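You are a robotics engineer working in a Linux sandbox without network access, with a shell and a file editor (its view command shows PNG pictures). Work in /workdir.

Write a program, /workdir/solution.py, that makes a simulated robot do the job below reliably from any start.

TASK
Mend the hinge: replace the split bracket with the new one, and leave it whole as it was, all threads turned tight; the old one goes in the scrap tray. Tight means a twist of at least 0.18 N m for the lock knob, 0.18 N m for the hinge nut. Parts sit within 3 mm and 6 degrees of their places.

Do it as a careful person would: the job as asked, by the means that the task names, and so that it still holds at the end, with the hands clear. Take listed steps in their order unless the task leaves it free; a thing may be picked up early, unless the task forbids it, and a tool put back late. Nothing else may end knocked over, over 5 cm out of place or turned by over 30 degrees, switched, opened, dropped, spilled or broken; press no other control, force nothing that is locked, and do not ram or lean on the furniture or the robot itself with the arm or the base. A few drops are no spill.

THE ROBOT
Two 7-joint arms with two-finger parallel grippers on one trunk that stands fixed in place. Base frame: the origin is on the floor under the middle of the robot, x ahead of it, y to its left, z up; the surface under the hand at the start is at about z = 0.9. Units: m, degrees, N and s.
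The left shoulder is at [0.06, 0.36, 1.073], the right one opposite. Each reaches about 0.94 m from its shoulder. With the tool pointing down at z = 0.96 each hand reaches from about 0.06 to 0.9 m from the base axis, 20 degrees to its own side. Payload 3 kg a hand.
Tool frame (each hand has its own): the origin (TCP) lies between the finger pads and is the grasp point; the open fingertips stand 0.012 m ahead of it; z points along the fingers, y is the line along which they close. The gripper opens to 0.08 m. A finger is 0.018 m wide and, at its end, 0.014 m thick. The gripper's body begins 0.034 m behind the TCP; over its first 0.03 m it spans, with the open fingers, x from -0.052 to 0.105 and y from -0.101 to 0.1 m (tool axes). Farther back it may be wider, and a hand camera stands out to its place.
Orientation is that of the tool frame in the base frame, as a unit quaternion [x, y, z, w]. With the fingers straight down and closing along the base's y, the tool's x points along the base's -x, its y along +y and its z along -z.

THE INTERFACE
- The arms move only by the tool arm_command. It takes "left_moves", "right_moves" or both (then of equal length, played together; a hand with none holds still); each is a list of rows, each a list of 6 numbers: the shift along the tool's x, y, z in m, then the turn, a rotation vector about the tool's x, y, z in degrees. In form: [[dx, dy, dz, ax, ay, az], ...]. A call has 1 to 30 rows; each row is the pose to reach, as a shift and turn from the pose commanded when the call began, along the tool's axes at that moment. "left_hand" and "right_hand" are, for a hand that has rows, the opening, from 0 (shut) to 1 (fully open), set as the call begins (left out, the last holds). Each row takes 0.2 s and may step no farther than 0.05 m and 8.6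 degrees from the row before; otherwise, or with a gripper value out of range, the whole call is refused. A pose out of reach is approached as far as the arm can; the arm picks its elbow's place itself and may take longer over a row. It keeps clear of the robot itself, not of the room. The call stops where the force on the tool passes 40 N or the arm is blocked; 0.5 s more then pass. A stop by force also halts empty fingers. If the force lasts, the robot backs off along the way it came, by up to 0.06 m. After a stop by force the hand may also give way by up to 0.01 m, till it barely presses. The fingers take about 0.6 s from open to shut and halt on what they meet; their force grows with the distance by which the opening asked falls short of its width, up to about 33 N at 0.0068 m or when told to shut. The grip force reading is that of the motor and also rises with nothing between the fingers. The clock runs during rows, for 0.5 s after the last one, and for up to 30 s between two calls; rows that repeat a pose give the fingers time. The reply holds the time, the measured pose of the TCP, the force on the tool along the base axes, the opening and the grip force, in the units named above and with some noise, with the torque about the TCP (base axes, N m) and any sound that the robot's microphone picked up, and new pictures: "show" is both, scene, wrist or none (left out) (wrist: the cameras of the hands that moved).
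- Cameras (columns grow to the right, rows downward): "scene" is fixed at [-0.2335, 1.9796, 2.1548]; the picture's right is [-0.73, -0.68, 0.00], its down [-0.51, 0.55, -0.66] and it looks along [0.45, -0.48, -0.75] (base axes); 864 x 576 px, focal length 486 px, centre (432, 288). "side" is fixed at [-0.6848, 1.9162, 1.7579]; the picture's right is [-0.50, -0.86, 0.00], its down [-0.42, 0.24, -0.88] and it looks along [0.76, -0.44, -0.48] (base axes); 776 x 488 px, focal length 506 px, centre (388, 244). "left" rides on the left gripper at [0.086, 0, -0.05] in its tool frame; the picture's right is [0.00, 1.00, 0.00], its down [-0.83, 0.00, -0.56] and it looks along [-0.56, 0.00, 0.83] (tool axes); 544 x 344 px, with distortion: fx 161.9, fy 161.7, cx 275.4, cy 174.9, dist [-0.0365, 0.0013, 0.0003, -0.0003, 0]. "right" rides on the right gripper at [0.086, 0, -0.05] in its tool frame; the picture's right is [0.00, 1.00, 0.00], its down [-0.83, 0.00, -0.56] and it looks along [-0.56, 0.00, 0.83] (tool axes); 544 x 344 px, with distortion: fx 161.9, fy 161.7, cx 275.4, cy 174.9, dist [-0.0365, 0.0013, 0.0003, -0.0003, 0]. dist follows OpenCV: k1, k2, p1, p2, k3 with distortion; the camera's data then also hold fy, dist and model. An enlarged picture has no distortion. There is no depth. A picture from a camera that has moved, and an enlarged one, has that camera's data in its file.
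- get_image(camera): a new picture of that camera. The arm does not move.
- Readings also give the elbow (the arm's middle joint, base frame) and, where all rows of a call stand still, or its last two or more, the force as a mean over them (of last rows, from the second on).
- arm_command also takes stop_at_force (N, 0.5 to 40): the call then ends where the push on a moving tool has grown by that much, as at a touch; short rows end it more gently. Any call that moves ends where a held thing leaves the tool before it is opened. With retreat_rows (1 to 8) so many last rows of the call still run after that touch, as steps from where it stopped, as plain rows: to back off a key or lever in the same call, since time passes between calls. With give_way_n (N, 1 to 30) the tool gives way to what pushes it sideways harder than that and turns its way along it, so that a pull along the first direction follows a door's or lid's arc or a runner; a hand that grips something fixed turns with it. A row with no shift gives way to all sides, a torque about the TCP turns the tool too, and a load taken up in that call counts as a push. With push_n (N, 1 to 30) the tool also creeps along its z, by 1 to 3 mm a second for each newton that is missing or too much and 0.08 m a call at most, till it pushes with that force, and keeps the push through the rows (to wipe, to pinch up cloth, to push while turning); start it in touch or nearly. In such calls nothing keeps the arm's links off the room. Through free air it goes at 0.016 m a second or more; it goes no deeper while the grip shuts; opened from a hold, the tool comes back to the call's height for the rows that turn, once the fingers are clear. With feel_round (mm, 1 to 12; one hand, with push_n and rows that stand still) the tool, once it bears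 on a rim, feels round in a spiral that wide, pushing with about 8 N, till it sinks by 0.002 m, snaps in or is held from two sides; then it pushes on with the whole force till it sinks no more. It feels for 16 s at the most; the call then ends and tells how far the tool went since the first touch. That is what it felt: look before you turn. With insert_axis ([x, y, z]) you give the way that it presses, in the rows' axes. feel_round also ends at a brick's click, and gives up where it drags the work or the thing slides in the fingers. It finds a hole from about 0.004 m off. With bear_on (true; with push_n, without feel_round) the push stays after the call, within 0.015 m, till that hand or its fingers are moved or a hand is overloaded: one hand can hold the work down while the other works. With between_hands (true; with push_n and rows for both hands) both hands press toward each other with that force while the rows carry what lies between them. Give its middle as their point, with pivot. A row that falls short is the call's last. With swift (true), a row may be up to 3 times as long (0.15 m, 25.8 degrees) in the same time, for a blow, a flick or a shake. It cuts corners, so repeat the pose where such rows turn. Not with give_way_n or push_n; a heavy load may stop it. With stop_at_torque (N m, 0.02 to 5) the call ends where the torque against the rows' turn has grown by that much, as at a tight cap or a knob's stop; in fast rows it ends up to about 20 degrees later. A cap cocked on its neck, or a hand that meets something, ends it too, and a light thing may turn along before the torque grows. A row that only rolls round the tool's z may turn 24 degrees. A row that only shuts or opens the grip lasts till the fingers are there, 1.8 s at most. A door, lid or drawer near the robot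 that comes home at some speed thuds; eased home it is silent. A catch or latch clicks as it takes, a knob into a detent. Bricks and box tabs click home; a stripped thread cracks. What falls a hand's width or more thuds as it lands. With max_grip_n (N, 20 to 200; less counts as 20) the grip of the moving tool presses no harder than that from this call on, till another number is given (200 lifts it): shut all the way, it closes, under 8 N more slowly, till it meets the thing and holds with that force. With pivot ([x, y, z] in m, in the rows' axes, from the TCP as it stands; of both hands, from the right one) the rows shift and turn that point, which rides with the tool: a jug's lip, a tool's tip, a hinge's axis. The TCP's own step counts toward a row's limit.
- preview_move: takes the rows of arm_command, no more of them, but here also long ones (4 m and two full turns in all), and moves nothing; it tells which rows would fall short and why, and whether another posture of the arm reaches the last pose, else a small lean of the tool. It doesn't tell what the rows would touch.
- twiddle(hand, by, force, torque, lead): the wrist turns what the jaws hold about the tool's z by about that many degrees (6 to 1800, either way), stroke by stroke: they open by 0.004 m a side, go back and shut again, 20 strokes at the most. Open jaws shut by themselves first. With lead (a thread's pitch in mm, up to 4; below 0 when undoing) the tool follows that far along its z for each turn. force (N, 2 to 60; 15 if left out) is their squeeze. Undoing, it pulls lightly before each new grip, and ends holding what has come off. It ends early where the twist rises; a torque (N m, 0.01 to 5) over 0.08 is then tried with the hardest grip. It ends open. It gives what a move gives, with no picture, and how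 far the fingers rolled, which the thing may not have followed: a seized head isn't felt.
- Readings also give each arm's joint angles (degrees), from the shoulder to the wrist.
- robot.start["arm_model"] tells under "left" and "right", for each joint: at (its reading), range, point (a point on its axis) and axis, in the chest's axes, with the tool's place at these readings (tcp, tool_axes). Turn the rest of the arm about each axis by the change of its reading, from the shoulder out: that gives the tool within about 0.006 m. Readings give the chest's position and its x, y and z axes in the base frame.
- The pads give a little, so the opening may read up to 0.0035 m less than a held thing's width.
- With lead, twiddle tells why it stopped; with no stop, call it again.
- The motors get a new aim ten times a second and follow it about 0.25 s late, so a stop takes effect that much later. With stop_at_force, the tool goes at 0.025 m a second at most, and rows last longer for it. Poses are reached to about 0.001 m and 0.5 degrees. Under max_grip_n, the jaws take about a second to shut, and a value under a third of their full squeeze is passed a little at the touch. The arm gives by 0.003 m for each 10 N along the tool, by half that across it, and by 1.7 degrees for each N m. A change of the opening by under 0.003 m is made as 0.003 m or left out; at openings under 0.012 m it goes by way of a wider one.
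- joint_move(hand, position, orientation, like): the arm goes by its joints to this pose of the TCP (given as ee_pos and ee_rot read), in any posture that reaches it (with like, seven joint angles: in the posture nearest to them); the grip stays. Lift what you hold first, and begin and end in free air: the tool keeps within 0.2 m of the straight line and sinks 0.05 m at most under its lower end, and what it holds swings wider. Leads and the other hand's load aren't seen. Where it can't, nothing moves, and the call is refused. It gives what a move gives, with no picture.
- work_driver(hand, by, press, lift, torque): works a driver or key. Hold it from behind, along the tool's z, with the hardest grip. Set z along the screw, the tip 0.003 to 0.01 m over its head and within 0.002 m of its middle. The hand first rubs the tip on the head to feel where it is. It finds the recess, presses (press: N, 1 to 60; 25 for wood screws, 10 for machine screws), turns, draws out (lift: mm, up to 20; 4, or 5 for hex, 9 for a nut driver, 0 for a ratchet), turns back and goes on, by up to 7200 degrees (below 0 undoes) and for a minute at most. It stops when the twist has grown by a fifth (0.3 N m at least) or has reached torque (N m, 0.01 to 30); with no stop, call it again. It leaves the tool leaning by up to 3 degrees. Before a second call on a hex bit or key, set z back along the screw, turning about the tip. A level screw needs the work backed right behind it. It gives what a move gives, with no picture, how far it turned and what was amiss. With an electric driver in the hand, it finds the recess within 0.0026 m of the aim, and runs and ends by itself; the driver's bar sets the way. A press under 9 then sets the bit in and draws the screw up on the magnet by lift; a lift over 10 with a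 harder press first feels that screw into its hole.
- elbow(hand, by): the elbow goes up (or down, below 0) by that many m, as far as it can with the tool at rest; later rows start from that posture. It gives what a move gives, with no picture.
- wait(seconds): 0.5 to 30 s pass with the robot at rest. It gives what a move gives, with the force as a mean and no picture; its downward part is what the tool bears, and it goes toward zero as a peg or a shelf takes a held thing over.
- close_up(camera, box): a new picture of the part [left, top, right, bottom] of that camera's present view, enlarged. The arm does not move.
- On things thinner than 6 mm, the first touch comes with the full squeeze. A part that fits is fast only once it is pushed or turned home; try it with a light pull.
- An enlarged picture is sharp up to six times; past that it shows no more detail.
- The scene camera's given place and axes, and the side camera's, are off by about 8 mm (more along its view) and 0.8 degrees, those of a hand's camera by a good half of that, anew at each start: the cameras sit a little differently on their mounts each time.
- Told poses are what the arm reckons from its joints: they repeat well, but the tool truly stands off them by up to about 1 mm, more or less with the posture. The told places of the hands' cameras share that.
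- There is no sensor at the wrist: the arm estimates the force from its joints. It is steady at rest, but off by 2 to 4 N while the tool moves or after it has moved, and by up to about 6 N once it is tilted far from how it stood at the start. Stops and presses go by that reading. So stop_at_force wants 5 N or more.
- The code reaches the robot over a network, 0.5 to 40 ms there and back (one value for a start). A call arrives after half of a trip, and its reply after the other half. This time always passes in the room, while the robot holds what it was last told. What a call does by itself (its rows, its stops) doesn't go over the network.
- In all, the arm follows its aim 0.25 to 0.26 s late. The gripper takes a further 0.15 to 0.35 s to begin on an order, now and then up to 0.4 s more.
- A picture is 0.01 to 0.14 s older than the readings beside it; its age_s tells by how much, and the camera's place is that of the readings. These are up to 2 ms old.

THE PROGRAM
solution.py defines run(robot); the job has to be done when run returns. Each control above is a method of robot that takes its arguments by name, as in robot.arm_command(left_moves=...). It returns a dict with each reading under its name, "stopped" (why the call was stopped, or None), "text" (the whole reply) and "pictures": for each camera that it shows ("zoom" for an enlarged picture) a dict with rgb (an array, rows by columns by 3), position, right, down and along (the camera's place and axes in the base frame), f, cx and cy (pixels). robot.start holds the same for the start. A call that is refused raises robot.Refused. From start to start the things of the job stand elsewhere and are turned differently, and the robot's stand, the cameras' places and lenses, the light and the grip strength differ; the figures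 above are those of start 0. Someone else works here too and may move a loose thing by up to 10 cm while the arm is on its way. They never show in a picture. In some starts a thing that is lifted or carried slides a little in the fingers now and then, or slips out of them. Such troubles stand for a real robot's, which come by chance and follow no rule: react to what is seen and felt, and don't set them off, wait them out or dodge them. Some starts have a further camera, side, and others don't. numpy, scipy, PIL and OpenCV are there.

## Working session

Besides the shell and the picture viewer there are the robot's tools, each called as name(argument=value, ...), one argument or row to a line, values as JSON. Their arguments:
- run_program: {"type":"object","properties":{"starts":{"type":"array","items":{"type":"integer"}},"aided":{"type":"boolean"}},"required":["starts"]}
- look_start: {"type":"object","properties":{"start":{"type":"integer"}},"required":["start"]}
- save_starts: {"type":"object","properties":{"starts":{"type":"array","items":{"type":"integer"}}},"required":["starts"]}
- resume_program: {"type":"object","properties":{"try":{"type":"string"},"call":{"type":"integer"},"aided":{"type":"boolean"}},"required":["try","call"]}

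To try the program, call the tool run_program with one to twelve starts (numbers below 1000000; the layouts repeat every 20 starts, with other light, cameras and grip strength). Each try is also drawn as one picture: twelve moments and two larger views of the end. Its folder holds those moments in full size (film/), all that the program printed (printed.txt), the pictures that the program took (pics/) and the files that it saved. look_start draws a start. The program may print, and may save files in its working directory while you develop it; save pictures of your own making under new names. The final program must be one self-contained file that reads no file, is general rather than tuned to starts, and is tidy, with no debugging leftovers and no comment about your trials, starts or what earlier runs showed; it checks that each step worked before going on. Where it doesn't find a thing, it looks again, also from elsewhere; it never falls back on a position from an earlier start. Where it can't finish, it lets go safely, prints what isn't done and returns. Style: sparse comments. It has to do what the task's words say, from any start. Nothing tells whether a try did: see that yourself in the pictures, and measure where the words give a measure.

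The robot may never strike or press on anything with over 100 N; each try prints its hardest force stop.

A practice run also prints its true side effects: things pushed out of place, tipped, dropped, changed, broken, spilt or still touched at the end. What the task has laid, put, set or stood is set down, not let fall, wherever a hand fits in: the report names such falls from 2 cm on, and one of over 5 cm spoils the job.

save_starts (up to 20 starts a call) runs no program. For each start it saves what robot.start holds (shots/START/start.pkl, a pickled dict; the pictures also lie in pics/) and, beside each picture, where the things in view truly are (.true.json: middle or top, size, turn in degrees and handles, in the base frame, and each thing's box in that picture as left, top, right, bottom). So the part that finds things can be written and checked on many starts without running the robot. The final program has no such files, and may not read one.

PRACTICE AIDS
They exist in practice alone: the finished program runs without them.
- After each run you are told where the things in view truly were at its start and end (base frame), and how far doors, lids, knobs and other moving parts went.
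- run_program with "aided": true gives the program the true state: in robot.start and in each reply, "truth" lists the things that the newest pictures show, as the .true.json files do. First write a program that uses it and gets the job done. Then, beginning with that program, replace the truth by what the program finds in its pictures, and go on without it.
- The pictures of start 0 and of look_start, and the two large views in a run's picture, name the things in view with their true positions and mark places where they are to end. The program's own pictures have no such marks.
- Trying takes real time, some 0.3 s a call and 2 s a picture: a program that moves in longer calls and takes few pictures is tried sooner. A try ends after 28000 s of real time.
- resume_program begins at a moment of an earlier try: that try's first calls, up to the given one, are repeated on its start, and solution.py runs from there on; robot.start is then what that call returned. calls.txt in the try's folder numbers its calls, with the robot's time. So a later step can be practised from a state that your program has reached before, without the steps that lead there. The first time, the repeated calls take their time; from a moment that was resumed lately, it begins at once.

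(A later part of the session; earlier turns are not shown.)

```bash
cd /workdir && ls && wc -l src/*.py main.py && cat mk.sh && cat src/c_job.py
```

```text
aided1.py
all.txt
bird0.py
body.py
cal.py
cal2.py
cases.pkl
dd.py
dev.py
devsol.py
dr.py
ds.py
e1.py
e10.py
e11.py
e12.py
e2.py
e3.py
e4.py
e5.py
e6.py
e7.py
e8.py
e9.py
ed.py
ev.py
ev2.py
ev3.py
ev4.py
exp_drop.py
fails.py
fv.py
ih.pkl
ih.py
lg.py
lib0.py
main.py
mk.sh
mock.py
mont.py
mounts.pkl
mounts2.pkl
mounts_r.pkl
ov.py
pics
runs
shots
solution.py
src
src_bak1
src_bak2
start0
state.py
t.py
t1.txt
t2.txt
t3.py
tune.py
v
vis.py
w1.py
w2.py
   463 src/a_vision.py
   250 src/b_arm.py
   718 src/c_job.py
  1431 main.py
  2862 total
cat src/a_vision.py src/b_arm.py src/c_job.py > main.py
cat main.py dev.py > devsol.py


# The job

NUDGES = [at(), at(), at(0.0015), at(-0.0015), at(y=0.0015), at(y=-0.0015), at(yaw=0.8), at(yaw=-0.8)]
SHIFTS = sorted(((np.hypot(x, y) / 0.05 + extra, at(x, y), yaw)
                 for x in np.arange(-0.4, 0.41, 0.02) for y in np.arange(-0.26, 0.1, 0.02)
                 for yaw, extra in ((0, 0), (90, 1), (270, 1), (180, 1.5))), key=lambda item: item[0])
TOO_HARD = 8
CALIBRATION = ((0, 0, 0.18, 0), (0, 0.04, 0.14, 0), (0, 0.12, 0.12, -20), (0, 0.12, 0.095, 0),
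               (90, 0.05, 0.13, 0), (180, 0.12, 0.095, 0), (180, 0.05, 0.13, 0), (180, 0, 0.16, 0))


def places_round(centre, hinge):
    places = [then(hinge, at(x, y)) for x in np.arange(-0.48, 0.61, 0.18) for y in (-0.1, 0.1)]
    return sorted(places, key=lambda place: apart(place, centre))


class Job:
    def __init__(self, robot):
        self.arms = Arm(robot, 'right', -1), Arm(robot, 'left', 1)
        self.nuts = [Part('inner hinge nut', NUT, at(STUDS[1], 0, NUT_SEAT), at(0.225, 0.125, yaw=-90)),
                     Part('outer hinge nut', NUT, at(STUDS[2], 0, NUT_SEAT), at(0.225, 0.085, yaw=-90))]
        self.knob = Part('lock knob', KNOB, at(z=NUT_SEAT), at(0.29, 0.105, yaw=-90))
        self.cheek = Part('hinge cheek', CHEEK, at(z=0.07), at(0, 0.147))
        self.handle = Part('handle arm', HANDLE, at(z=0.053), at(-0.06, 0.148))
        self.spacer = Part('spacer block', SPACER, at(0.087, 0, 0.048), at(0.172, 0.115, yaw=-90))
        self.ring = Part('friction ring', RING, at(z=0.048), at(-0.085, 0.085, yaw=-90))
        self.old = Part('split bracket', SPLIT_BRACKET, at(z=0.02), at(0, -0.09))
        self.new = Part('new bracket', BRACKET, at(z=0.02), at(0.25, 0.11))
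        self.tray = Part('scrap tray', TRAY)
        self.stack = [self.ring, self.spacer, self.handle, self.cheek, self.knob, *self.nuts]
        self.parts = [self.old, self.new, *self.stack]
        self.blocked, self.barred, self.strays = [], [], {}
        self.steps = [('find the hinge', self.find_hinge, ()),
                      *[(f'find the {part.name}', self.find, (part,)) for part in (self.new, self.tray)],
                      *[(f'take off the {part.name}', self.move, (part, self.spots, self.lay_aside))
                        for part in (*self.nuts[::-1], self.knob, self.cheek, self.spacer, self.handle, self.ring)],
                      ('scrap the split bracket', self.scrap, (self.old,)),
                      ('gather the parts that fell', self.gather, ()),
                      *[(f'fit the {part.name}', self.move, (part, self.seats, self.fit))
                        for part in (self.new, *self.stack)]]

    def run(self):
        try:
            while self.steps:
                _, step, arguments = self.steps[0]
                self.persist(step, *arguments)
                self.steps.pop(0)
        except Unfinished as reason:
            print(f'Stopped: {reason}. Not done: ' + ', '.join(name for name, *_ in self.steps) + '.')
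        else:
            print('The hinge is mended and the split bracket lies in the scrap tray.')
        self.clear_hands()

    def persist(self, step, *arguments):
        trouble = None
        for _ in range(9):
            try:
                self.free_hand()
                return step(*arguments)
            except Mishap as mishap:
                trouble = mishap
        raise Unfinished(trouble)

    def free_hand(self):
        arm = self.arm
        if arm.shut and not arm.load:
            arm.grip(arm.width + 0.012)
        if arm.wound:
            arm.rest()
        if arm.load:
            self.lay_aside(arm.load)

    def clear_hands(self):
        for arm in sorted(self.arms, key=lambda arm: arm is not self.arm):
            try:
                self.persist(arm.rest)
            except Unfinished as reason:
                print(f"The {arm.name} hand isn't clear: {reason}.")

    def use(self, arm):
        for other in self.arms:
            if other is not arm or other.wound or other.swivel > 135:
                other.rest()
        self.arm = arm
        return arm

    def use_for(self, pose):
        return self.use(max(self.arms, key=lambda arm: min(arm.spare_reach(pose), 0.06) + 0.01 * (arm is self.arm)))

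    # Finding things

    def views(self, centre, hinge):
        """The pictures from ever farther round the centre."""
        for place in [centre, *places_round(centre, hinge)]:
            pose = at(*place[:2], BENCH + 0.24)
            arm = self.use_for(pose)
            arm.travel(pose + at(yaw=bearing(arm.shoulder, pose)))
            yield arm.see()

    def find_hinge(self):
        for view in chain([arm.first_view for arm in self.arms], self.views(at(0.55), at(0.55, yaw=90))):
            nuts = [pose for score, pose in sweep(view, NUT, BENCH + NUT_SEAT, 0.4) if score > 0.6]
            for near, far in permutations(nuts, 2):
                if abs(apart(near, far) - STUDS[1]) > 0.006:
                    continue
                hinge = at(*(2 * near - far)[:2], BENCH, bearing(near, far))
                score, knob = search([view], KNOB, [then(hinge, self.knob.seat)], 0.01, 36, 0.001)[0]
                if score > 0.5 and all(self.calibrate(arm, hinge) for arm in self.arms):
                    for part in (self.old, *self.stack):
                        part.pose = self.seat(part)
                    self.knob.pose[3] = knob[3]
                    return
        raise Unfinished("the hinge wasn't found")

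    def calibrate(self, arm, hinge):
        """Sees the two nuts from all round, which tells how the camera sits and where this arm finds the hinge."""
        self.use(arm)
        arm.mount, arm.hinge = np.zeros(6), hinge
        across = wrap(2 * hinge[3] + 180) / 2
        views, sightings = [], []
        for turn, back, height, pitch in CALIBRATION:
            centre = then(arm.hinge, at(np.mean(STUDS[1:]), 0, NUT_SEAT + NUT.height))
            camera = then(at(*centre[:3], across - turn * arm.side), at(-back, 0, height, 0, pitch))
            arm.travel(then(camera, at(*DOWN @ -CAMERA_PLACE)))
            reach = 0.028 if len(sightings) < 2 else 0.02
            views.append(arm.see(np.vstack([NUT.corners(then(arm.hinge, nut.seat), reach) for nut in self.nuts])))
            sightings += sight_nuts(views[-1], arm.hinge, reach)
            if sightings:
                arm.mount, arm.hinge, _ = solve_mount(sightings, arm.hinge)
        for view in views:
            view.remount(arm.mount)
        sightings = [sighting for view in views for sighting in sight_nuts(view, arm.hinge, 0.004)]
        if len(sightings) < 6:
            return False
        arm.mount, arm.hinge, misfit = solve_mount(sightings, arm.hinge)
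        arm.first_view.remount(arm.mount)
        return misfit < 0.002

    def find(self, part):
        pose = next((pose for pose in (self.examine(part, *guess) for guess in self.guesses(part)) if pose is not None),
                    None)
        if pose is None:
            raise Unfinished(f"the {part.name} wasn't found")
        if part.shape.repeat == 180 and part.pose is not None and abs(wrap(pose[3] - part.pose[3])) > 90:
            pose = then(pose, at(yaw=180))
        part.pose, part.lost = pose, False

    def guesses(self, part):
        """Where to look, how far round and turned: where the part last was, or in the first pictures, then afresh."""
        shape, hinge, pool, tried = part.shape, self.arm.hinge, [], []
        if part.pose is None:
            views = chain([arm.first_view for arm in self.arms], self.views(hinge, hinge))
        else:
            middle = then(part.pose, shape.middle)
            yield level(part.pose, max(part.pose[2], hinge[2])), 0.035, 24
            if part.lost:
                yield from ((then(place, -shape.middle), 0.015, 6) for place in places_round(middle, hinge))
            views = self.views(middle, hinge)
        for view in views:
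            pool += sweep(view, shape, hinge[2], 0.4 if part.pose is None else 0.25)
            if view is self.arms[0].first_view:
                continue
            fresh = (pose for score, pose in sorted(pool, key=lambda item: -item[0])
                     if score > MATCH and self.vacant(part, pose) and all(apart(pose, p) > 0.015 for p in tried))
            for pose in islice(fresh, 1 if part.lost else 2):
                tried.append(pose)
                yield pose, 0.015, 6

    def examine(self, part, guess, reach, turn):
        """The part's pose near the guess, or None. A lost part may have rolled on and may lie any way up."""
        pose = self.survey(part, guess, reach, turn, ROLLING if part.lost else 0)
        if part.lost and pose is not None:
            pose = self.survey(part, pose, 0.01, 4, 0.012)
        return pose

    def survey(self, part, guess, reach, turn, tumble):
        """Fits the part to three views: lying like the guess within reach of it, or any way up within tumble."""
        shape = part.shape
        middle = at(*shape.corners(guess).mean(0))
        above = raised(middle, TRAVEL + shape.length / 4)
        arm = self.use_for(above)
        bench = arm.hinge[2]
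        poses = [raised(guess, z) for z in np.arange(bench, guess[2] + 0.022, 0.004)]
        points = np.vstack([shape.corners(pose, max(tumble, reach)) for pose in poses])
        views = []
        for side in (-100, 0, 100):
            arm.travel(at(*above[:3], arm.easy_yaw(above) + side))
            views.append(arm.see(points))
        fits = fit_free(views, shape, poses, reach, 36 if shape.round else turn, 0.001, roll=5)
        if tumble:
            guesses = search_space(views, shape, raised(middle, bench), tumble, self.obstacles(part))
            fits += fit_any(views, shape, guesses)
            low = [pose for _, pose in sorted(fits, key=lambda item: -item[0])
                   if abs(tilt(pose) - 90) > 70 and abs(shape.lowest(pose) - bench) < 0.012]
            fits += [fit_resting(views, shape, flat) for pose in low[:4] for flat in shape.flat_poses(pose, bench)]
            if not shape.lead and apart(guess, self.seat(part)) < 0.02:
                fits.append(fit_resting(views, shape, self.seat(part)))
        for score, pose in sorted(fits, key=lambda item: -item[0]):
            if score < MATCH + (0.05 if tumble else 0.15):
                break
            if tilt(pose) < (20 if shape.lead else 3):
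                pose = level(pose, bench if abs(pose[2] - bench) < 0.003 else None)
            if max(view.tinted(shape, pose) for view in views) > 0.4 and self.vacant(part, pose):
                return pose
        return None

    def vacant(self, part, pose):
        """Whether the part can be there: not sunk into the bench or the stand, nor where another is known to be."""
        shape, hinge = part.shape, self.arm.hinge
        if shape.lowest(pose) < hinge[2] - 0.003:
            return False
        if inside(placed(pose, shape.edges[:, :3]), boxes_at(hinge, STAND), -0.003).mean() > 0.1:
            return False
        others = [(other.shape, other.pose) for other in self.parts if other is not part and other.pose is not None]
        gaps = [placed(pose, np.array([0, 0, shape.height * share])) - placed(p, np.array([0, 0, s.height * share]))
                for s, p in others for share in (0.5, 1)]
        return not any(np.linalg.norm(gap / [0.012, 0.012, 0.005]) < 1 for gap in gaps)

    # Planning

    def seat(self, part):
        return then(self.arm.hinge, part.seat)

    def obstacles(self, *ignored):
        return (boxes_at(self.arm.hinge, STAND) + boxes_at(level(self.tray.pose), TRAY_WALLS)
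                + [part_box(part.shape, part.pose, max) for part in self.parts if part not in ignored])

    def strain(self, arm, tool, opening, obstacles):
        """How awkward it is for the arm to have its hand there."""
        reach, wrist = arm.spare_reach(raised(tool, TRAVEL)), abs(wrap(tool[3] - arm.easy_yaw(tool)))
        if reach < -0.01 or wrist > 160 or apart(then(tool, at(z=0.21)), arm.shoulder) < 0.2:
            return np.inf
        hand = boxes_at(tool, hand_boxes(opening))
        gap = room(hand, obstacles)
        if room(hand[4:], boxes_at(arm.hinge, arm.facing(GROUND))) < 0:
            return np.inf
        blocked = sum(apart(tool, pose) < 0.012 and np.abs(wrap(tool - pose)[3:]).max() < 10 for pose in self.blocked)
        return (30 * max(0.07 - reach, 0) + wrist / 400 + max(wrist - 135, 0) / 20 + abs(tool[4]) / 15
                + 600 * max(0.007 - gap, 0) + TOO_HARD * (gap < 0.001) + 4 * blocked)

    def best_goal(self, arm, part, hold, opening, goals, obstacles):
        best = np.inf, None
        for cost, goal in goals:
            if cost >= best[0]:
                break
            cost += self.strain(arm, then(goal, inverse(hold)), opening, obstacles)
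            best = min(best, (cost, goal), key=lambda item: item[0])
        return best

    def choose_goal(self, part, goals):
        arm = self.arm
        _, goal = self.best_goal(arm, part, arm.hold, part.opening, goals(arm, part), self.obstacles(part))
        if goal is None:
            raise Mishap(f'no place for the {part.name}')
        return goal

    def grips(self, arm, part):
        """The ways to take the part: cost, tool and the grip in the part's frame, which is None if it has tumbled."""
        shape, lean = part.shape, tilt(part.pose)
        if shape.round and lean > 25:
            heading = bearing(at(), axes(part.pose)[:, 2])
            for pitch, turn in product(TILTS, range(0, 360, 15 if lean > 165 else 180)):
                yield 0, tool_on_rim(shape, part.pose, heading + turn, pitch), None
        elif lean < 45:
            step, on_stud = np.gcd(shape.repeat, 180) if shape.repeat else 15, self.on_stud(part)
            for pitch, (rank, along), turn in product(TILTS, enumerate(shape.grips), range(0, 360, step)):
                grip = at(along, 0, shape.rise, turn, pitch)
                tool = tool_on(part.pose, grip)
                stroke_fits = abs(wrap(tool[3] - arm.easy_yaw(tool) + STROKE / 2)) < step / 2 + 0.1
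                if not on_stud or stroke_fits and not pitch:
                    yield 0.5 * rank, tool, grip

    def choose_grip(self, part, goals, obstacles):
        """The arm, its tool, the grip and whether that suits the goal; None if no hand fits round the part."""
< truncated lines 348-480 >
...part.name}')

    def note_seat(self, part):
        """Refines where this arm finds the hinge, from a part that sits on its studs."""
        arm = self.arm
        miss = part.pose - self.seat(part)
        if np.linalg.norm(miss[:3]) < 0.003 and part is not self.handle:
            middle = at(part.seat[0]) + part.shape.middle
            turn = wrap(miss[3]) if part.shape.length > 0.1 else 0
            shift = (then(part.pose, part.shape.middle) - then(arm.hinge, middle)) * [1, 1, 0, 0, 0, 0]
            arm.hinge = then(then(arm.hinge, middle) + 0.35 * (shift + at(yaw=turn)), -middle)

    def unscrew(self, part):
        arm, climb = self.arm, part.shape.lead * STROKE / 360
        position = arm.aim[:3].copy()
        risen = part.pose[2] - self.seat(part)[2]
        for _ in range(16):
            position[2] += climb * (risen < THREAD + 0.001)
            risen += climb
            arm.stroke(position, STROKE, 0)
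            if arm.width < 0.02 or risen > THREAD - 0.001 and arm.pulls_free():
                return
            arm.stroke(position, -STROKE, part.opening)
        part.lost = True
        raise Mishap(f"the {part.name} doesn't come off")

    def clear_height(self, part):
        return max(box[2] for box in self.obstacles(part)) + 0.008

    def lift(self, part):
        """Draws the load straight up: off the studs, or a little off the bench."""
        arm = self.arm
        pose = arm.load_pose()
        low = part.shape.corners(pose)[:, 2].min()
        rise = self.clear_height(part) - low if low > arm.hinge[2] + 0.015 else 0.035
        top = arm.aim[2] + max(rise, 0.002)
        for force in (15, 15, 20, 25):
            if arm.go_to_height(top, settle=1, stop_at_force=force):
                return
            arm.go(np.r_[arm.pose[:2], arm.pose[2] - 0.001, arm.aim[3:]])
        self.let_go(part)
        part.lost = True
        raise Mishap(f'the {part.name} is stuck')

    def bring(self, part, goal, height):
        """Carries the load level over everything, to this height over the goal."""
        arm, clear = self.arm, self.clear_height(part)
        here = then(arm.aim, arm.hold)
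        if apart(here, goal) > 0.01 or abs(arm.tool_for(goal)[3] - arm.aim[3]) > 5:
            if here[2] < clear - 0.001:
                arm.go(arm.tool_for(level(here, clear)))
            arm.go(arm.tool_for(level(goal, clear)))
        arm.go(arm.tool_for(level(goal, height)), settle=2)

    def line_up(self, part, goal, height):
        self.bring(part, goal, height)
        if not self.arm.check_hold():
            raise Mishap(f'the {part.name} hangs askew')
        self.arm.go_exactly(self.arm.tool_for(level(goal, height)))

    def press(self, goal, force):
        """Lowers the load till it bears, going along where it is led aside; gives its height over the goal."""
        arm = self.arm
        tool = arm.tool_for(goal)
        for _ in range(5):
            before = arm.pose[2]
            arm.go(tool - at(z=0.004), stop_at_force=force)
            if arm.pose[2] < tool[2] + 0.0015 or arm.pose[2] > before - 0.0005:
                break
            tool[:2] = arm.pose[:2]
            arm.go(np.r_[tool[:2], arm.aim[2:]])
        gap = arm.pose[2] - tool[2]
        if arm.aim[2] < arm.pose[2] - 0.0006:
            arm.go_to_height(arm.pose[2])
        return gap

    def let_go(self, part):
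        arm = self.arm
        part.pose, arm.load = arm.load_pose(), None
        arm.grip(part.opening)
        self.back_off(part)

    def back_off(self, part):
        self.arm.go_to_height(max(part_box(part.shape, part.pose, max)[2] + 0.03, self.arm.aim[2] + 0.02), settle=2)

    def lay_aside(self, part):
        arm = self.arm
        for _ in range(5):
            spot = self.choose_goal(part, self.spots)
            here, there = (then(inverse(arm.hinge), pose) for pose in (arm.load_pose(), spot))
            if abs(here[1]) < 0.03 and part.shape.lead:
                self.bring(part, then(arm.hinge, at(here[0], there[1], 0, here[3])), self.clear_height(part))
            self.bring(part, spot, spot[2] + 0.035)
            seen = not part.lost and arm.check_hold()
            arm.go(arm.tool_for(spot + at(z=0.035)))
            gap = self.press(spot, 7)
            if -0.003 < gap < 0.006 or not seen and gap < 0.03:
                self.let_go(part)
                part.lost = not seen
                return self.confirm(part, spot) if seen else self.persist(self.find, part)
            self.barred.append(part_box(part.shape, spot, max))
        raise Mishap(f'no room for the {part.name}')

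    def confirm(self, part, goal, reach=0.008, turn=4):
        """Finds out where a part that was let go at the goal has come to rest."""
        part.pose = goal
        pose = self.sight(part, reach, turn)
        if pose is None:
            self.persist(self.find, part)
        else:
            part.pose = pose

    def scrap(self, part):
        self.find(self.tray)
        self.move(part, self.tray_places, self.lay_in_tray)
        self.find(self.tray)
        corners = placed(inverse(self.tray.pose), part.shape.corners(part.pose))
        if (np.abs(corners) > [TRAY.length / 2, TRAY.width / 2, 0.04]).any():
            raise Mishap(f"the {part.name} isn't in the tray")

    def lay_in_tray(self, part):
        goal = self.choose_goal(part, self.tray_places)
        self.line_up(part, goal, goal[2] + 0.035)
        if self.press(goal, 7) > 0.006:
            raise Mishap(f"the {part.name} doesn't reach the tray's floor")
        self.let_go(part)
        self.confirm(part, goal)

    def fit(self, part):
        arm, shape = self.arm, part.shape
        seat = self.choose_goal(part, self.seats)
        if shape.lead:
            self.tighten(part, self.start_thread(part, seat))
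        else:
            for nudge in NUDGES:
                self.line_up(part, then(seat, nudge), arm.hinge[2] + STUD_TOP + 0.005)
                if self.press(then(seat, nudge), shape.push) < 0.007:
                    break
                self.lift(part)
            else:
                raise Mishap(f"the {part.name} doesn't go onto its studs")
            self.let_go(part)
        self.confirm(part, seat, 0.0025, 36 if shape.lead else 4)
        miss = then(inverse(self.seat(part)), part.pose)
        if np.linalg.norm(miss[:3]) > 0.003 or np.abs(miss[3 + shape.round:]).max() > 3:
            raise Mishap(f"the {part.name} isn't seated")
        self.note_seat(part)

    def start_thread(self, part, seat):
        """Turns the fastener onto its stud till it holds against a pull; gives where it went on."""
        arm, lead = self.arm, part.shape.lead
        for nudge in NUDGES[:6]:
            goal = at(*then(seat, nudge)[:2], seat[2] + THREAD, arm.easy_yaw(seat) + STROKE / 2 + arm.hold[3])
            self.line_up(part, goal, arm.hinge[2] + STUD_TOP + 0.005)
            gap = self.press(goal, part.shape.push)
            if gap < 0.003:
                start = level(then(arm.aim, arm.hold), goal[2] + gap - 0.001)
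                turns = np.linspace(0, STROKE, 33)[1:]
                arm.follow([arm.tool_for(start - at(z=lead * turn / 360, yaw=turn)) for turn in turns])
                if not arm.pulls_free():
                    part.pose, arm.load = level(start, goal[2]), None
                    return start
            self.lift(part)
        raise Mishap(f"the {part.name} doesn't take the thread")

    def tighten(self, part, start):
        arm, shape = self.arm, part.shape
        home = at(*start[:2], arm.hinge[2] + part.seat[2] + shape.rise)[:3]
        left = THREAD - shape.lead * STROKE / 360
        part.lost = True
        for _ in range(18):
            back = 36 * round((arm.easy_yaw(home) + STROKE / 2 - arm.aim[3]) / 36)
            arm.stroke(home + [0, 0, max(left, 0)], back, part.opening)
            yaw, end = arm.aim[3], max(left - shape.lead * STROKE / 360, 0)
            free = arm.stroke(home + [0, 0, end], -STROKE, 0, stop_at_torque=0.3)
            left -= shape.lead * (yaw - arm.aim[3]) / 360
            if arm.width < 0.02:
                break
            if left < (-0.0005 if free else 0.0025) and arm.twist(part.opening) > TIGHT + 0.03:
                return self.back_off(part)
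        arm.grip(part.opening)
        raise Mishap(f"the {part.name} doesn't come tight")

    # After a fall

    def put_off(self, part):
        """Leaves a part that fell close beside the hinge till the stand is bare, and keeps the way to it free."""
        low = part.shape.lowest(part.pose) < self.arm.hinge[2] + 0.018
        stacked = part is not self.old and apart(self.old.pose, self.seat(self.old)) < 0.01
        if low and stacked and part not in self.strays:
            self.strays[part] = self.lane(part, self.obstacles(*self.parts))
            return True
        return False

    def gather(self):
        while self.strays:
            part = max(self.strays, key=lambda part: part_box(part.shape, part.pose, max)[2])
            part.lost = True
            self.move(part, self.spots, self.lay_aside)

    def lane(self, part, obstacles):
        """The hanging boxes that the hand and the part need to get the part out from among these obstacles."""
        choice = self.choose_grip(part, self.spots, obstacles)
        if choice:
            return boxes_at(choice[1], hand_boxes(max(part.shape.grips.values()) + 0.012))
        *_, tool, way = self.choose_rake(part, obstacles)
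        return [box + way * share for share in (0, 0.5, 1)
                for box in (part_box(part.shape, part.pose, min), *boxes_at(tool, hand_boxes(0)))]

    def make_room(self, part):
        """Takes one step toward a part that no hand fits round: moves what is in the way, or else the part."""
        seat = self.seat(part)
        if apart(part.pose, seat) < 0.008 and part.shape.lowest(part.pose) > seat[2] - 0.008:
            self.gather()
            self.blocked.clear()
            part.lost = True
            return
        loose = [other for other in self.parts if other is not part and not other.lost
                 and other.shape.lowest(other.pose) < BENCH + 0.003]
        lane = self.strays[part] = self.lane(part, self.obstacles(part, *loose))
        for other in loose:
            in_way = room(lane, [part_box(other.shape, other.pose, max)]) < 0.004
            if in_way and self.choose_grip(other, self.spots, self.obstacles(other)):
                part.lost = True
                return self.move(other, self.spots, self.lay_aside)
        self.rake(part)

    def choose_rake(self, part, obstacles):
        """The cost, arm, tool and way to drag the part clear of the stand, or to topple it off its side."""
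        shape, hinge, lean = part.shape, self.arm.hinge, tilt(part.pose)
        middle = at(*shape.corners(part.pose).mean(0))
        across = then(inverse(hinge), middle)[1]
        short = (0.095 if shape.round else 0.122) - abs(across)
        ahead = axes(hinge)[:, 1] * np.sign(across * short)
        way = at(*ahead * max(abs(short), 0.03 if lean > 45 else 0.015))
        if lean > 45:
            rim = placed(part.pose, shape.edges[:, :3])
            points = [rim[np.argmax(rim @ (0.5 * ahead + [0, 0, 1]) - 0.05 * np.abs(shape.edges[:, 0] - shape.middle[0]))]
                      - 0.005 * ahead]
        else:
            pose = then(part.pose, at(yaw=(hinge[3] - part.pose[3]) * shape.round))
            points = [placed(pose, np.array([x, side * (width / 2 - 0.007), shape.height]))
                      for x, width in shape.grips.items() for side in (-1, 0, 1)]
        options = []
        for arm, point, turn, pitch in product(self.arms, points, (0, 180), TILTS):
            corner = -np.sign(pitch) if pitch else np.cos(np.radians(turn)) * (lean > 45)
            tool = then(at(*point, bearing(at(), way) + turn, pitch), at(0.009 * corner, 0, 0.012))
            strain = max(self.strain(arm, tool + way * share, 0, obstacles) for share in (0, 0.5, 1))
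            options.append((strain + 20 * apart(point, middle), arm, tool, way))
        return min(options, key=lambda item: item[0])

    def rake(self, part):
        """Presses the shut fingertips on the part and drags it."""
        cost, arm, tool, way = self.choose_rake(part, self.obstacles(part))
        if cost > 2 * TOO_HARD:
            raise Unfinished(f'the {part.name} lies out of reach')
        self.approach(arm, tool)
        part.lost = True
        arm.go_exactly(tool + at(z=0.025), opening=0, step=0.02)
        if not any(arm.go(tool - at(z=0.006), stop_at_force=7) or arm.pose[2] < tool[2] + 0.008 for _ in range(3)):
            self.blocked.append(tool)
            raise Mishap(f'the fingers met something over the {part.name}')
        shares = np.r_[0, 0, 0, np.linspace(0, 1, min(int(np.linalg.norm(way) / 0.006) + 2, 26))]
        arm.follow([arm.aim + way * share for share in shares], push_n=11, stop_at_force=20)
        part.pose = part.pose + way
        arm.go_to_height(TRAVEL)
        arm.grip(0.05)

    def turn_up(self, part, tool):
        """Carries a round part that has tumbled to a wide spot, as it lies, and rolls it upright there."""
        arm, shape = self.arm, part.shape
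        part.opening, part.lost = shape.grips[0] + 0.012, True
        arm.go_exactly(tool + at(z=0.045), opening=part.opening, step=0.02)
        self.close_on(part, tool, shape.grips[0])
        attitude = then(inverse(tool), part.pose)
        arm.load, arm.hold = part, then(inverse(tool), level(tool, shape.lowest(part.pose)))
        arm.go_to_height(arm.aim[2] + 0.035)
        spot = self.choose_goal(part, self.wide_spots)
        self.bring(part, spot, spot[2] + 0.02)
        self.press(spot, 7)
        arm.load, part.pose = None, then(arm.aim, attitude)
        for _ in range(2):
            self.roll(part)
        arm.grip(part.opening)
        arm.go_to_height(TRAVEL)

    def roll(self, part):
        """Turns a round part toward upright by one stroke of the wrist; the fingers keep it from rolling off."""
        arm, shape, bench = self.arm, part.shape, self.arm.hinge[2]
        up = axes(part.pose)[:, 2] @ axes(level(arm.aim))
        lean = wrap(np.degrees(np.arctan2(up[0], up[2])) - 15) + 15
        if abs(lean) < 25:
            return
        start = np.clip(lean, *PITCHES)
        end = np.clip(start - lean, *PITCHES)
        arm.grip(shape.grips[0] + 0.007)
        part.pose[2] += bench - shape.lowest(part.pose)
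        arm.go(tool_on_rim(shape, part.pose, arm.aim[3], start))
        arm.grip(0)
        attitude = then(inverse(arm.aim), part.pose)
        arm.go(arm.aim + at(z=0.015))
        arm.go(arm.aim + at(z=0.005, pitch=end - start))
        spare = min(shape.lowest(then(arm.aim, attitude)), arm.aim[2] - least_rise(end)) - bench
        arm.go(arm.aim - at(z=spare), step=0.01)
        part.pose = then(arm.aim, attitude)


def run(robot):
    Job(robot).run()
```

```bash
cd /workdir && sed -n 222,372p src/c_job.py
```

```text
    # Planning

    def seat(self, part):
        return then(self.arm.hinge, part.seat)

    def obstacles(self, *ignored):
        return (boxes_at(self.arm.hinge, STAND) + boxes_at(level(self.tray.pose), TRAY_WALLS)
                + [part_box(part.shape, part.pose, max) for part in self.parts if part not in ignored])

    def strain(self, arm, tool, opening, obstacles):
        """How awkward it is for the arm to have its hand there."""
        reach, wrist = arm.spare_reach(raised(tool, TRAVEL)), abs(wrap(tool[3] - arm.easy_yaw(tool)))
        if reach < -0.01 or wrist > 160 or apart(then(tool, at(z=0.21)), arm.shoulder) < 0.2:
            return np.inf
        hand = boxes_at(tool, hand_boxes(opening))
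        gap = room(hand, obstacles)
        if room(hand[4:], boxes_at(arm.hinge, arm.facing(GROUND))) < 0:
            return np.inf
        blocked = sum(apart(tool, pose) < 0.012 and np.abs(wrap(tool - pose)[3:]).max() < 10 for pose in self.blocked)
        return (30 * max(0.07 - reach, 0) + wrist / 400 + max(wrist - 135, 0) / 20 + abs(tool[4]) / 15
                + 600 * max(0.007 - gap, 0) + TOO_HARD * (gap < 0.001) + 4 * blocked)

    def best_goal(self, arm, part, hold, opening, goals, obstacles):
        best = np.inf, None
        for cost, goal in goals:
            if cost >= best[0]:
                break
            cost += self.strain(arm, then(goal, inverse(hold)), opening, obstacles)
            best = min(best, (cost, goal), key=lambda item: item[0])
        return best

    def choose_goal(self, part, goals):
        arm = self.arm
        _, goal = self.best_goal(arm, part, arm.hold, part.opening, goals(arm, part), self.obstacles(part))
        if goal is None:
            raise Mishap(f'no place for the {part.name}')
        return goal

    def grips(self, arm, part):
        """The ways to take the part: cost, tool and the grip in the part's frame, which is None if it has tumbled."""
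        shape, lean = part.shape, tilt(part.pose)
        if shape.round and lean > 25:
            heading = bearing(at(), axes(part.pose)[:, 2])
            for pitch, turn in product(TILTS, range(0, 360, 15 if lean > 165 else 180)):
                yield 0, tool_on_rim(shape, part.pose, heading + turn, pitch), None
        elif lean < 45:
            step, on_stud = np.gcd(shape.repeat, 180) if shape.repeat else 15, self.on_stud(part)
            for pitch, (rank, along), turn in product(TILTS, enumerate(shape.grips), range(0, 360, step)):
                grip = at(along, 0, shape.rise, turn, pitch)
                tool = tool_on(part.pose, grip)
                stroke_fits = abs(wrap(tool[3] - arm.easy_yaw(tool) + STROKE / 2)) < step / 2 + 0.1
                if not on_stud or stroke_fits and not pitch:
                    yield 0.5 * rank, tool, grip

    def choose_grip(self, part, goals, obstacles):
        """The arm, its tool, the grip and whether that suits the goal; None if no hand fits round the part."""
        shape, best = part.shape, (np.inf, None)
        for arm in self.arms:
            places = list(islice(goals(arm, part), 12))
            for rank, tool, grip in self.grips(arm, part):
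                along, _, _, turn, pitch, _ = at() if grip is None else grip
                opening = shape.grips[along] + 0.012
                here, there = self.strain(arm, tool, opening, obstacles), TOO_HARD
                hole_hidden = along < -0.04 and turn == 0 and goals == self.seats
                cost = here + rank + 0.6 * (arm is not self.arm) + 2.5 * hole_hidden
                if here < TOO_HARD and cost < best[0]:
                    if grip is not None:
                        hold = inverse(grip - at(yaw=turn * (shape.lead > 0)))
                        there = min(self.best_goal(arm, part, hold, opening, places, obstacles)[0], TOO_HARD)
                        there += TOO_HARD * (pitch != 0 or along < -0.1)
                    best = min(best, (cost + there, (arm, tool, grip, there < TOO_HARD)), key=lambda item: item[0])
        return best[1]

    def on_stud(self, part):
        seat = self.seat(part)
        return part.shape.lead > 0 and apart(part.pose, seat) < 0.005 and abs(part.pose[2] - seat[2] - 0.002) < 0.005

    def spots(self, arm, part):
        """Free places on the bench beside the stand, with their costs, nearest to the part's own spot first."""
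        shape, obstacles, in_lanes = part.shape, self.obstacles(part) + self.barred, []
        lanes = [box for other, lane in self.strays.items() if other is not part for box in lane]
        for cost, shift, turn in SHIFTS:
            if turn == 180 and shape.repeat == 360:
                continue
            spot = then(part.spot + shift, shape.middle, at(yaw=turn), -shape.middle)
            x, y, _ = shape.corners(spot).T
            if x.min() > -0.26 and x.max() < 0.44 and y.min() > -0.135 and y.max() < 0.175:
                pose = then(arm.hinge, arm.facing(spot))
                outside_tray = np.abs(then(inverse(self.tray.pose), pose)[:2]) > [TRAY.length / 2, TRAY.width / 2]
                if not outside_tray.any() or room([part_box(shape, pose, min)], obstacles) < 0.01:
                    continue
                if lanes and room(lanes, [part_box(shape, pose, max)]) < 0.008:
                    in_lanes.append((cost + 2 * TOO_HARD, pose))
                else:
                    yield cost, pose
        yield from in_lanes

    def wide_spots(self, arm, part):
        """The spots with room for the hand to lean both ways."""
        obstacles = self.obstacles(part)
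        for cost, spot in self.spots(arm, part):
            tools = (then(spot, at(x, 0, least_rise(pitch), 0, pitch)) for pitch in PITCHES for x in (-0.015, 0.015))
            if all(self.strain(arm, tool, part.opening, obstacles) < TOO_HARD for tool in tools):
                yield cost, spot

    def tray_places(self, arm, part):
        return [(0, then(self.tray.pose, at(z=0.004, yaw=turn), -part.shape.middle)) for turn in (0, 180)]

    def seats(self, arm, part):
        turns = range(0, 360, 30) if part.shape.lead else [0]
        return [(0, then(arm.hinge, part.seat, at(yaw=turn))) for turn in turns]

    # Handling

    def move(self, part, goals, deliver):
        for _ in range(12):
            if part.lost:
                self.find(part)
            choice = self.choose_grip(part, goals, self.obstacles(part))
            if not choice:
                if self.put_off(part):
                    return
                self.make_room(part)
                continue
            arm, tool, grip, suits = choice
            self.approach(arm, tool)
            if grip is None:
                self.turn_up(part, tool)
                continue
            self.take(part, grip)
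            if suits or goals == self.spots:
                return deliver(part)
            self.lay_aside(part)
        raise Unfinished(f'no good grip on the {part.name}')

    def approach(self, arm, tool):
        """Travels over the tool's pose, which counts as blocked where the arm doesn't get there."""
        self.use(arm)
        self.blocked.append(tool)
        arm.travel(raised(tool, TRAVEL))
        self.blocked.pop()

    def sight(self, part, reach, turn=4):
        """Sees the part where it is believed to be; None, and the part counts as lost, where it isn't there."""
        view = self.arm.see(part.shape.corners(part.pose, reach + 0.004))
        score, pose = fit_flat(view, part.shape, part.pose, reach, turn)
        part.lost = score < MATCH - 0.05 or apart(pose, part.pose) > reach
        return None if part.lost else pose

    def take(self, part, grip):
        arm, shape = self.arm, part.shape
```

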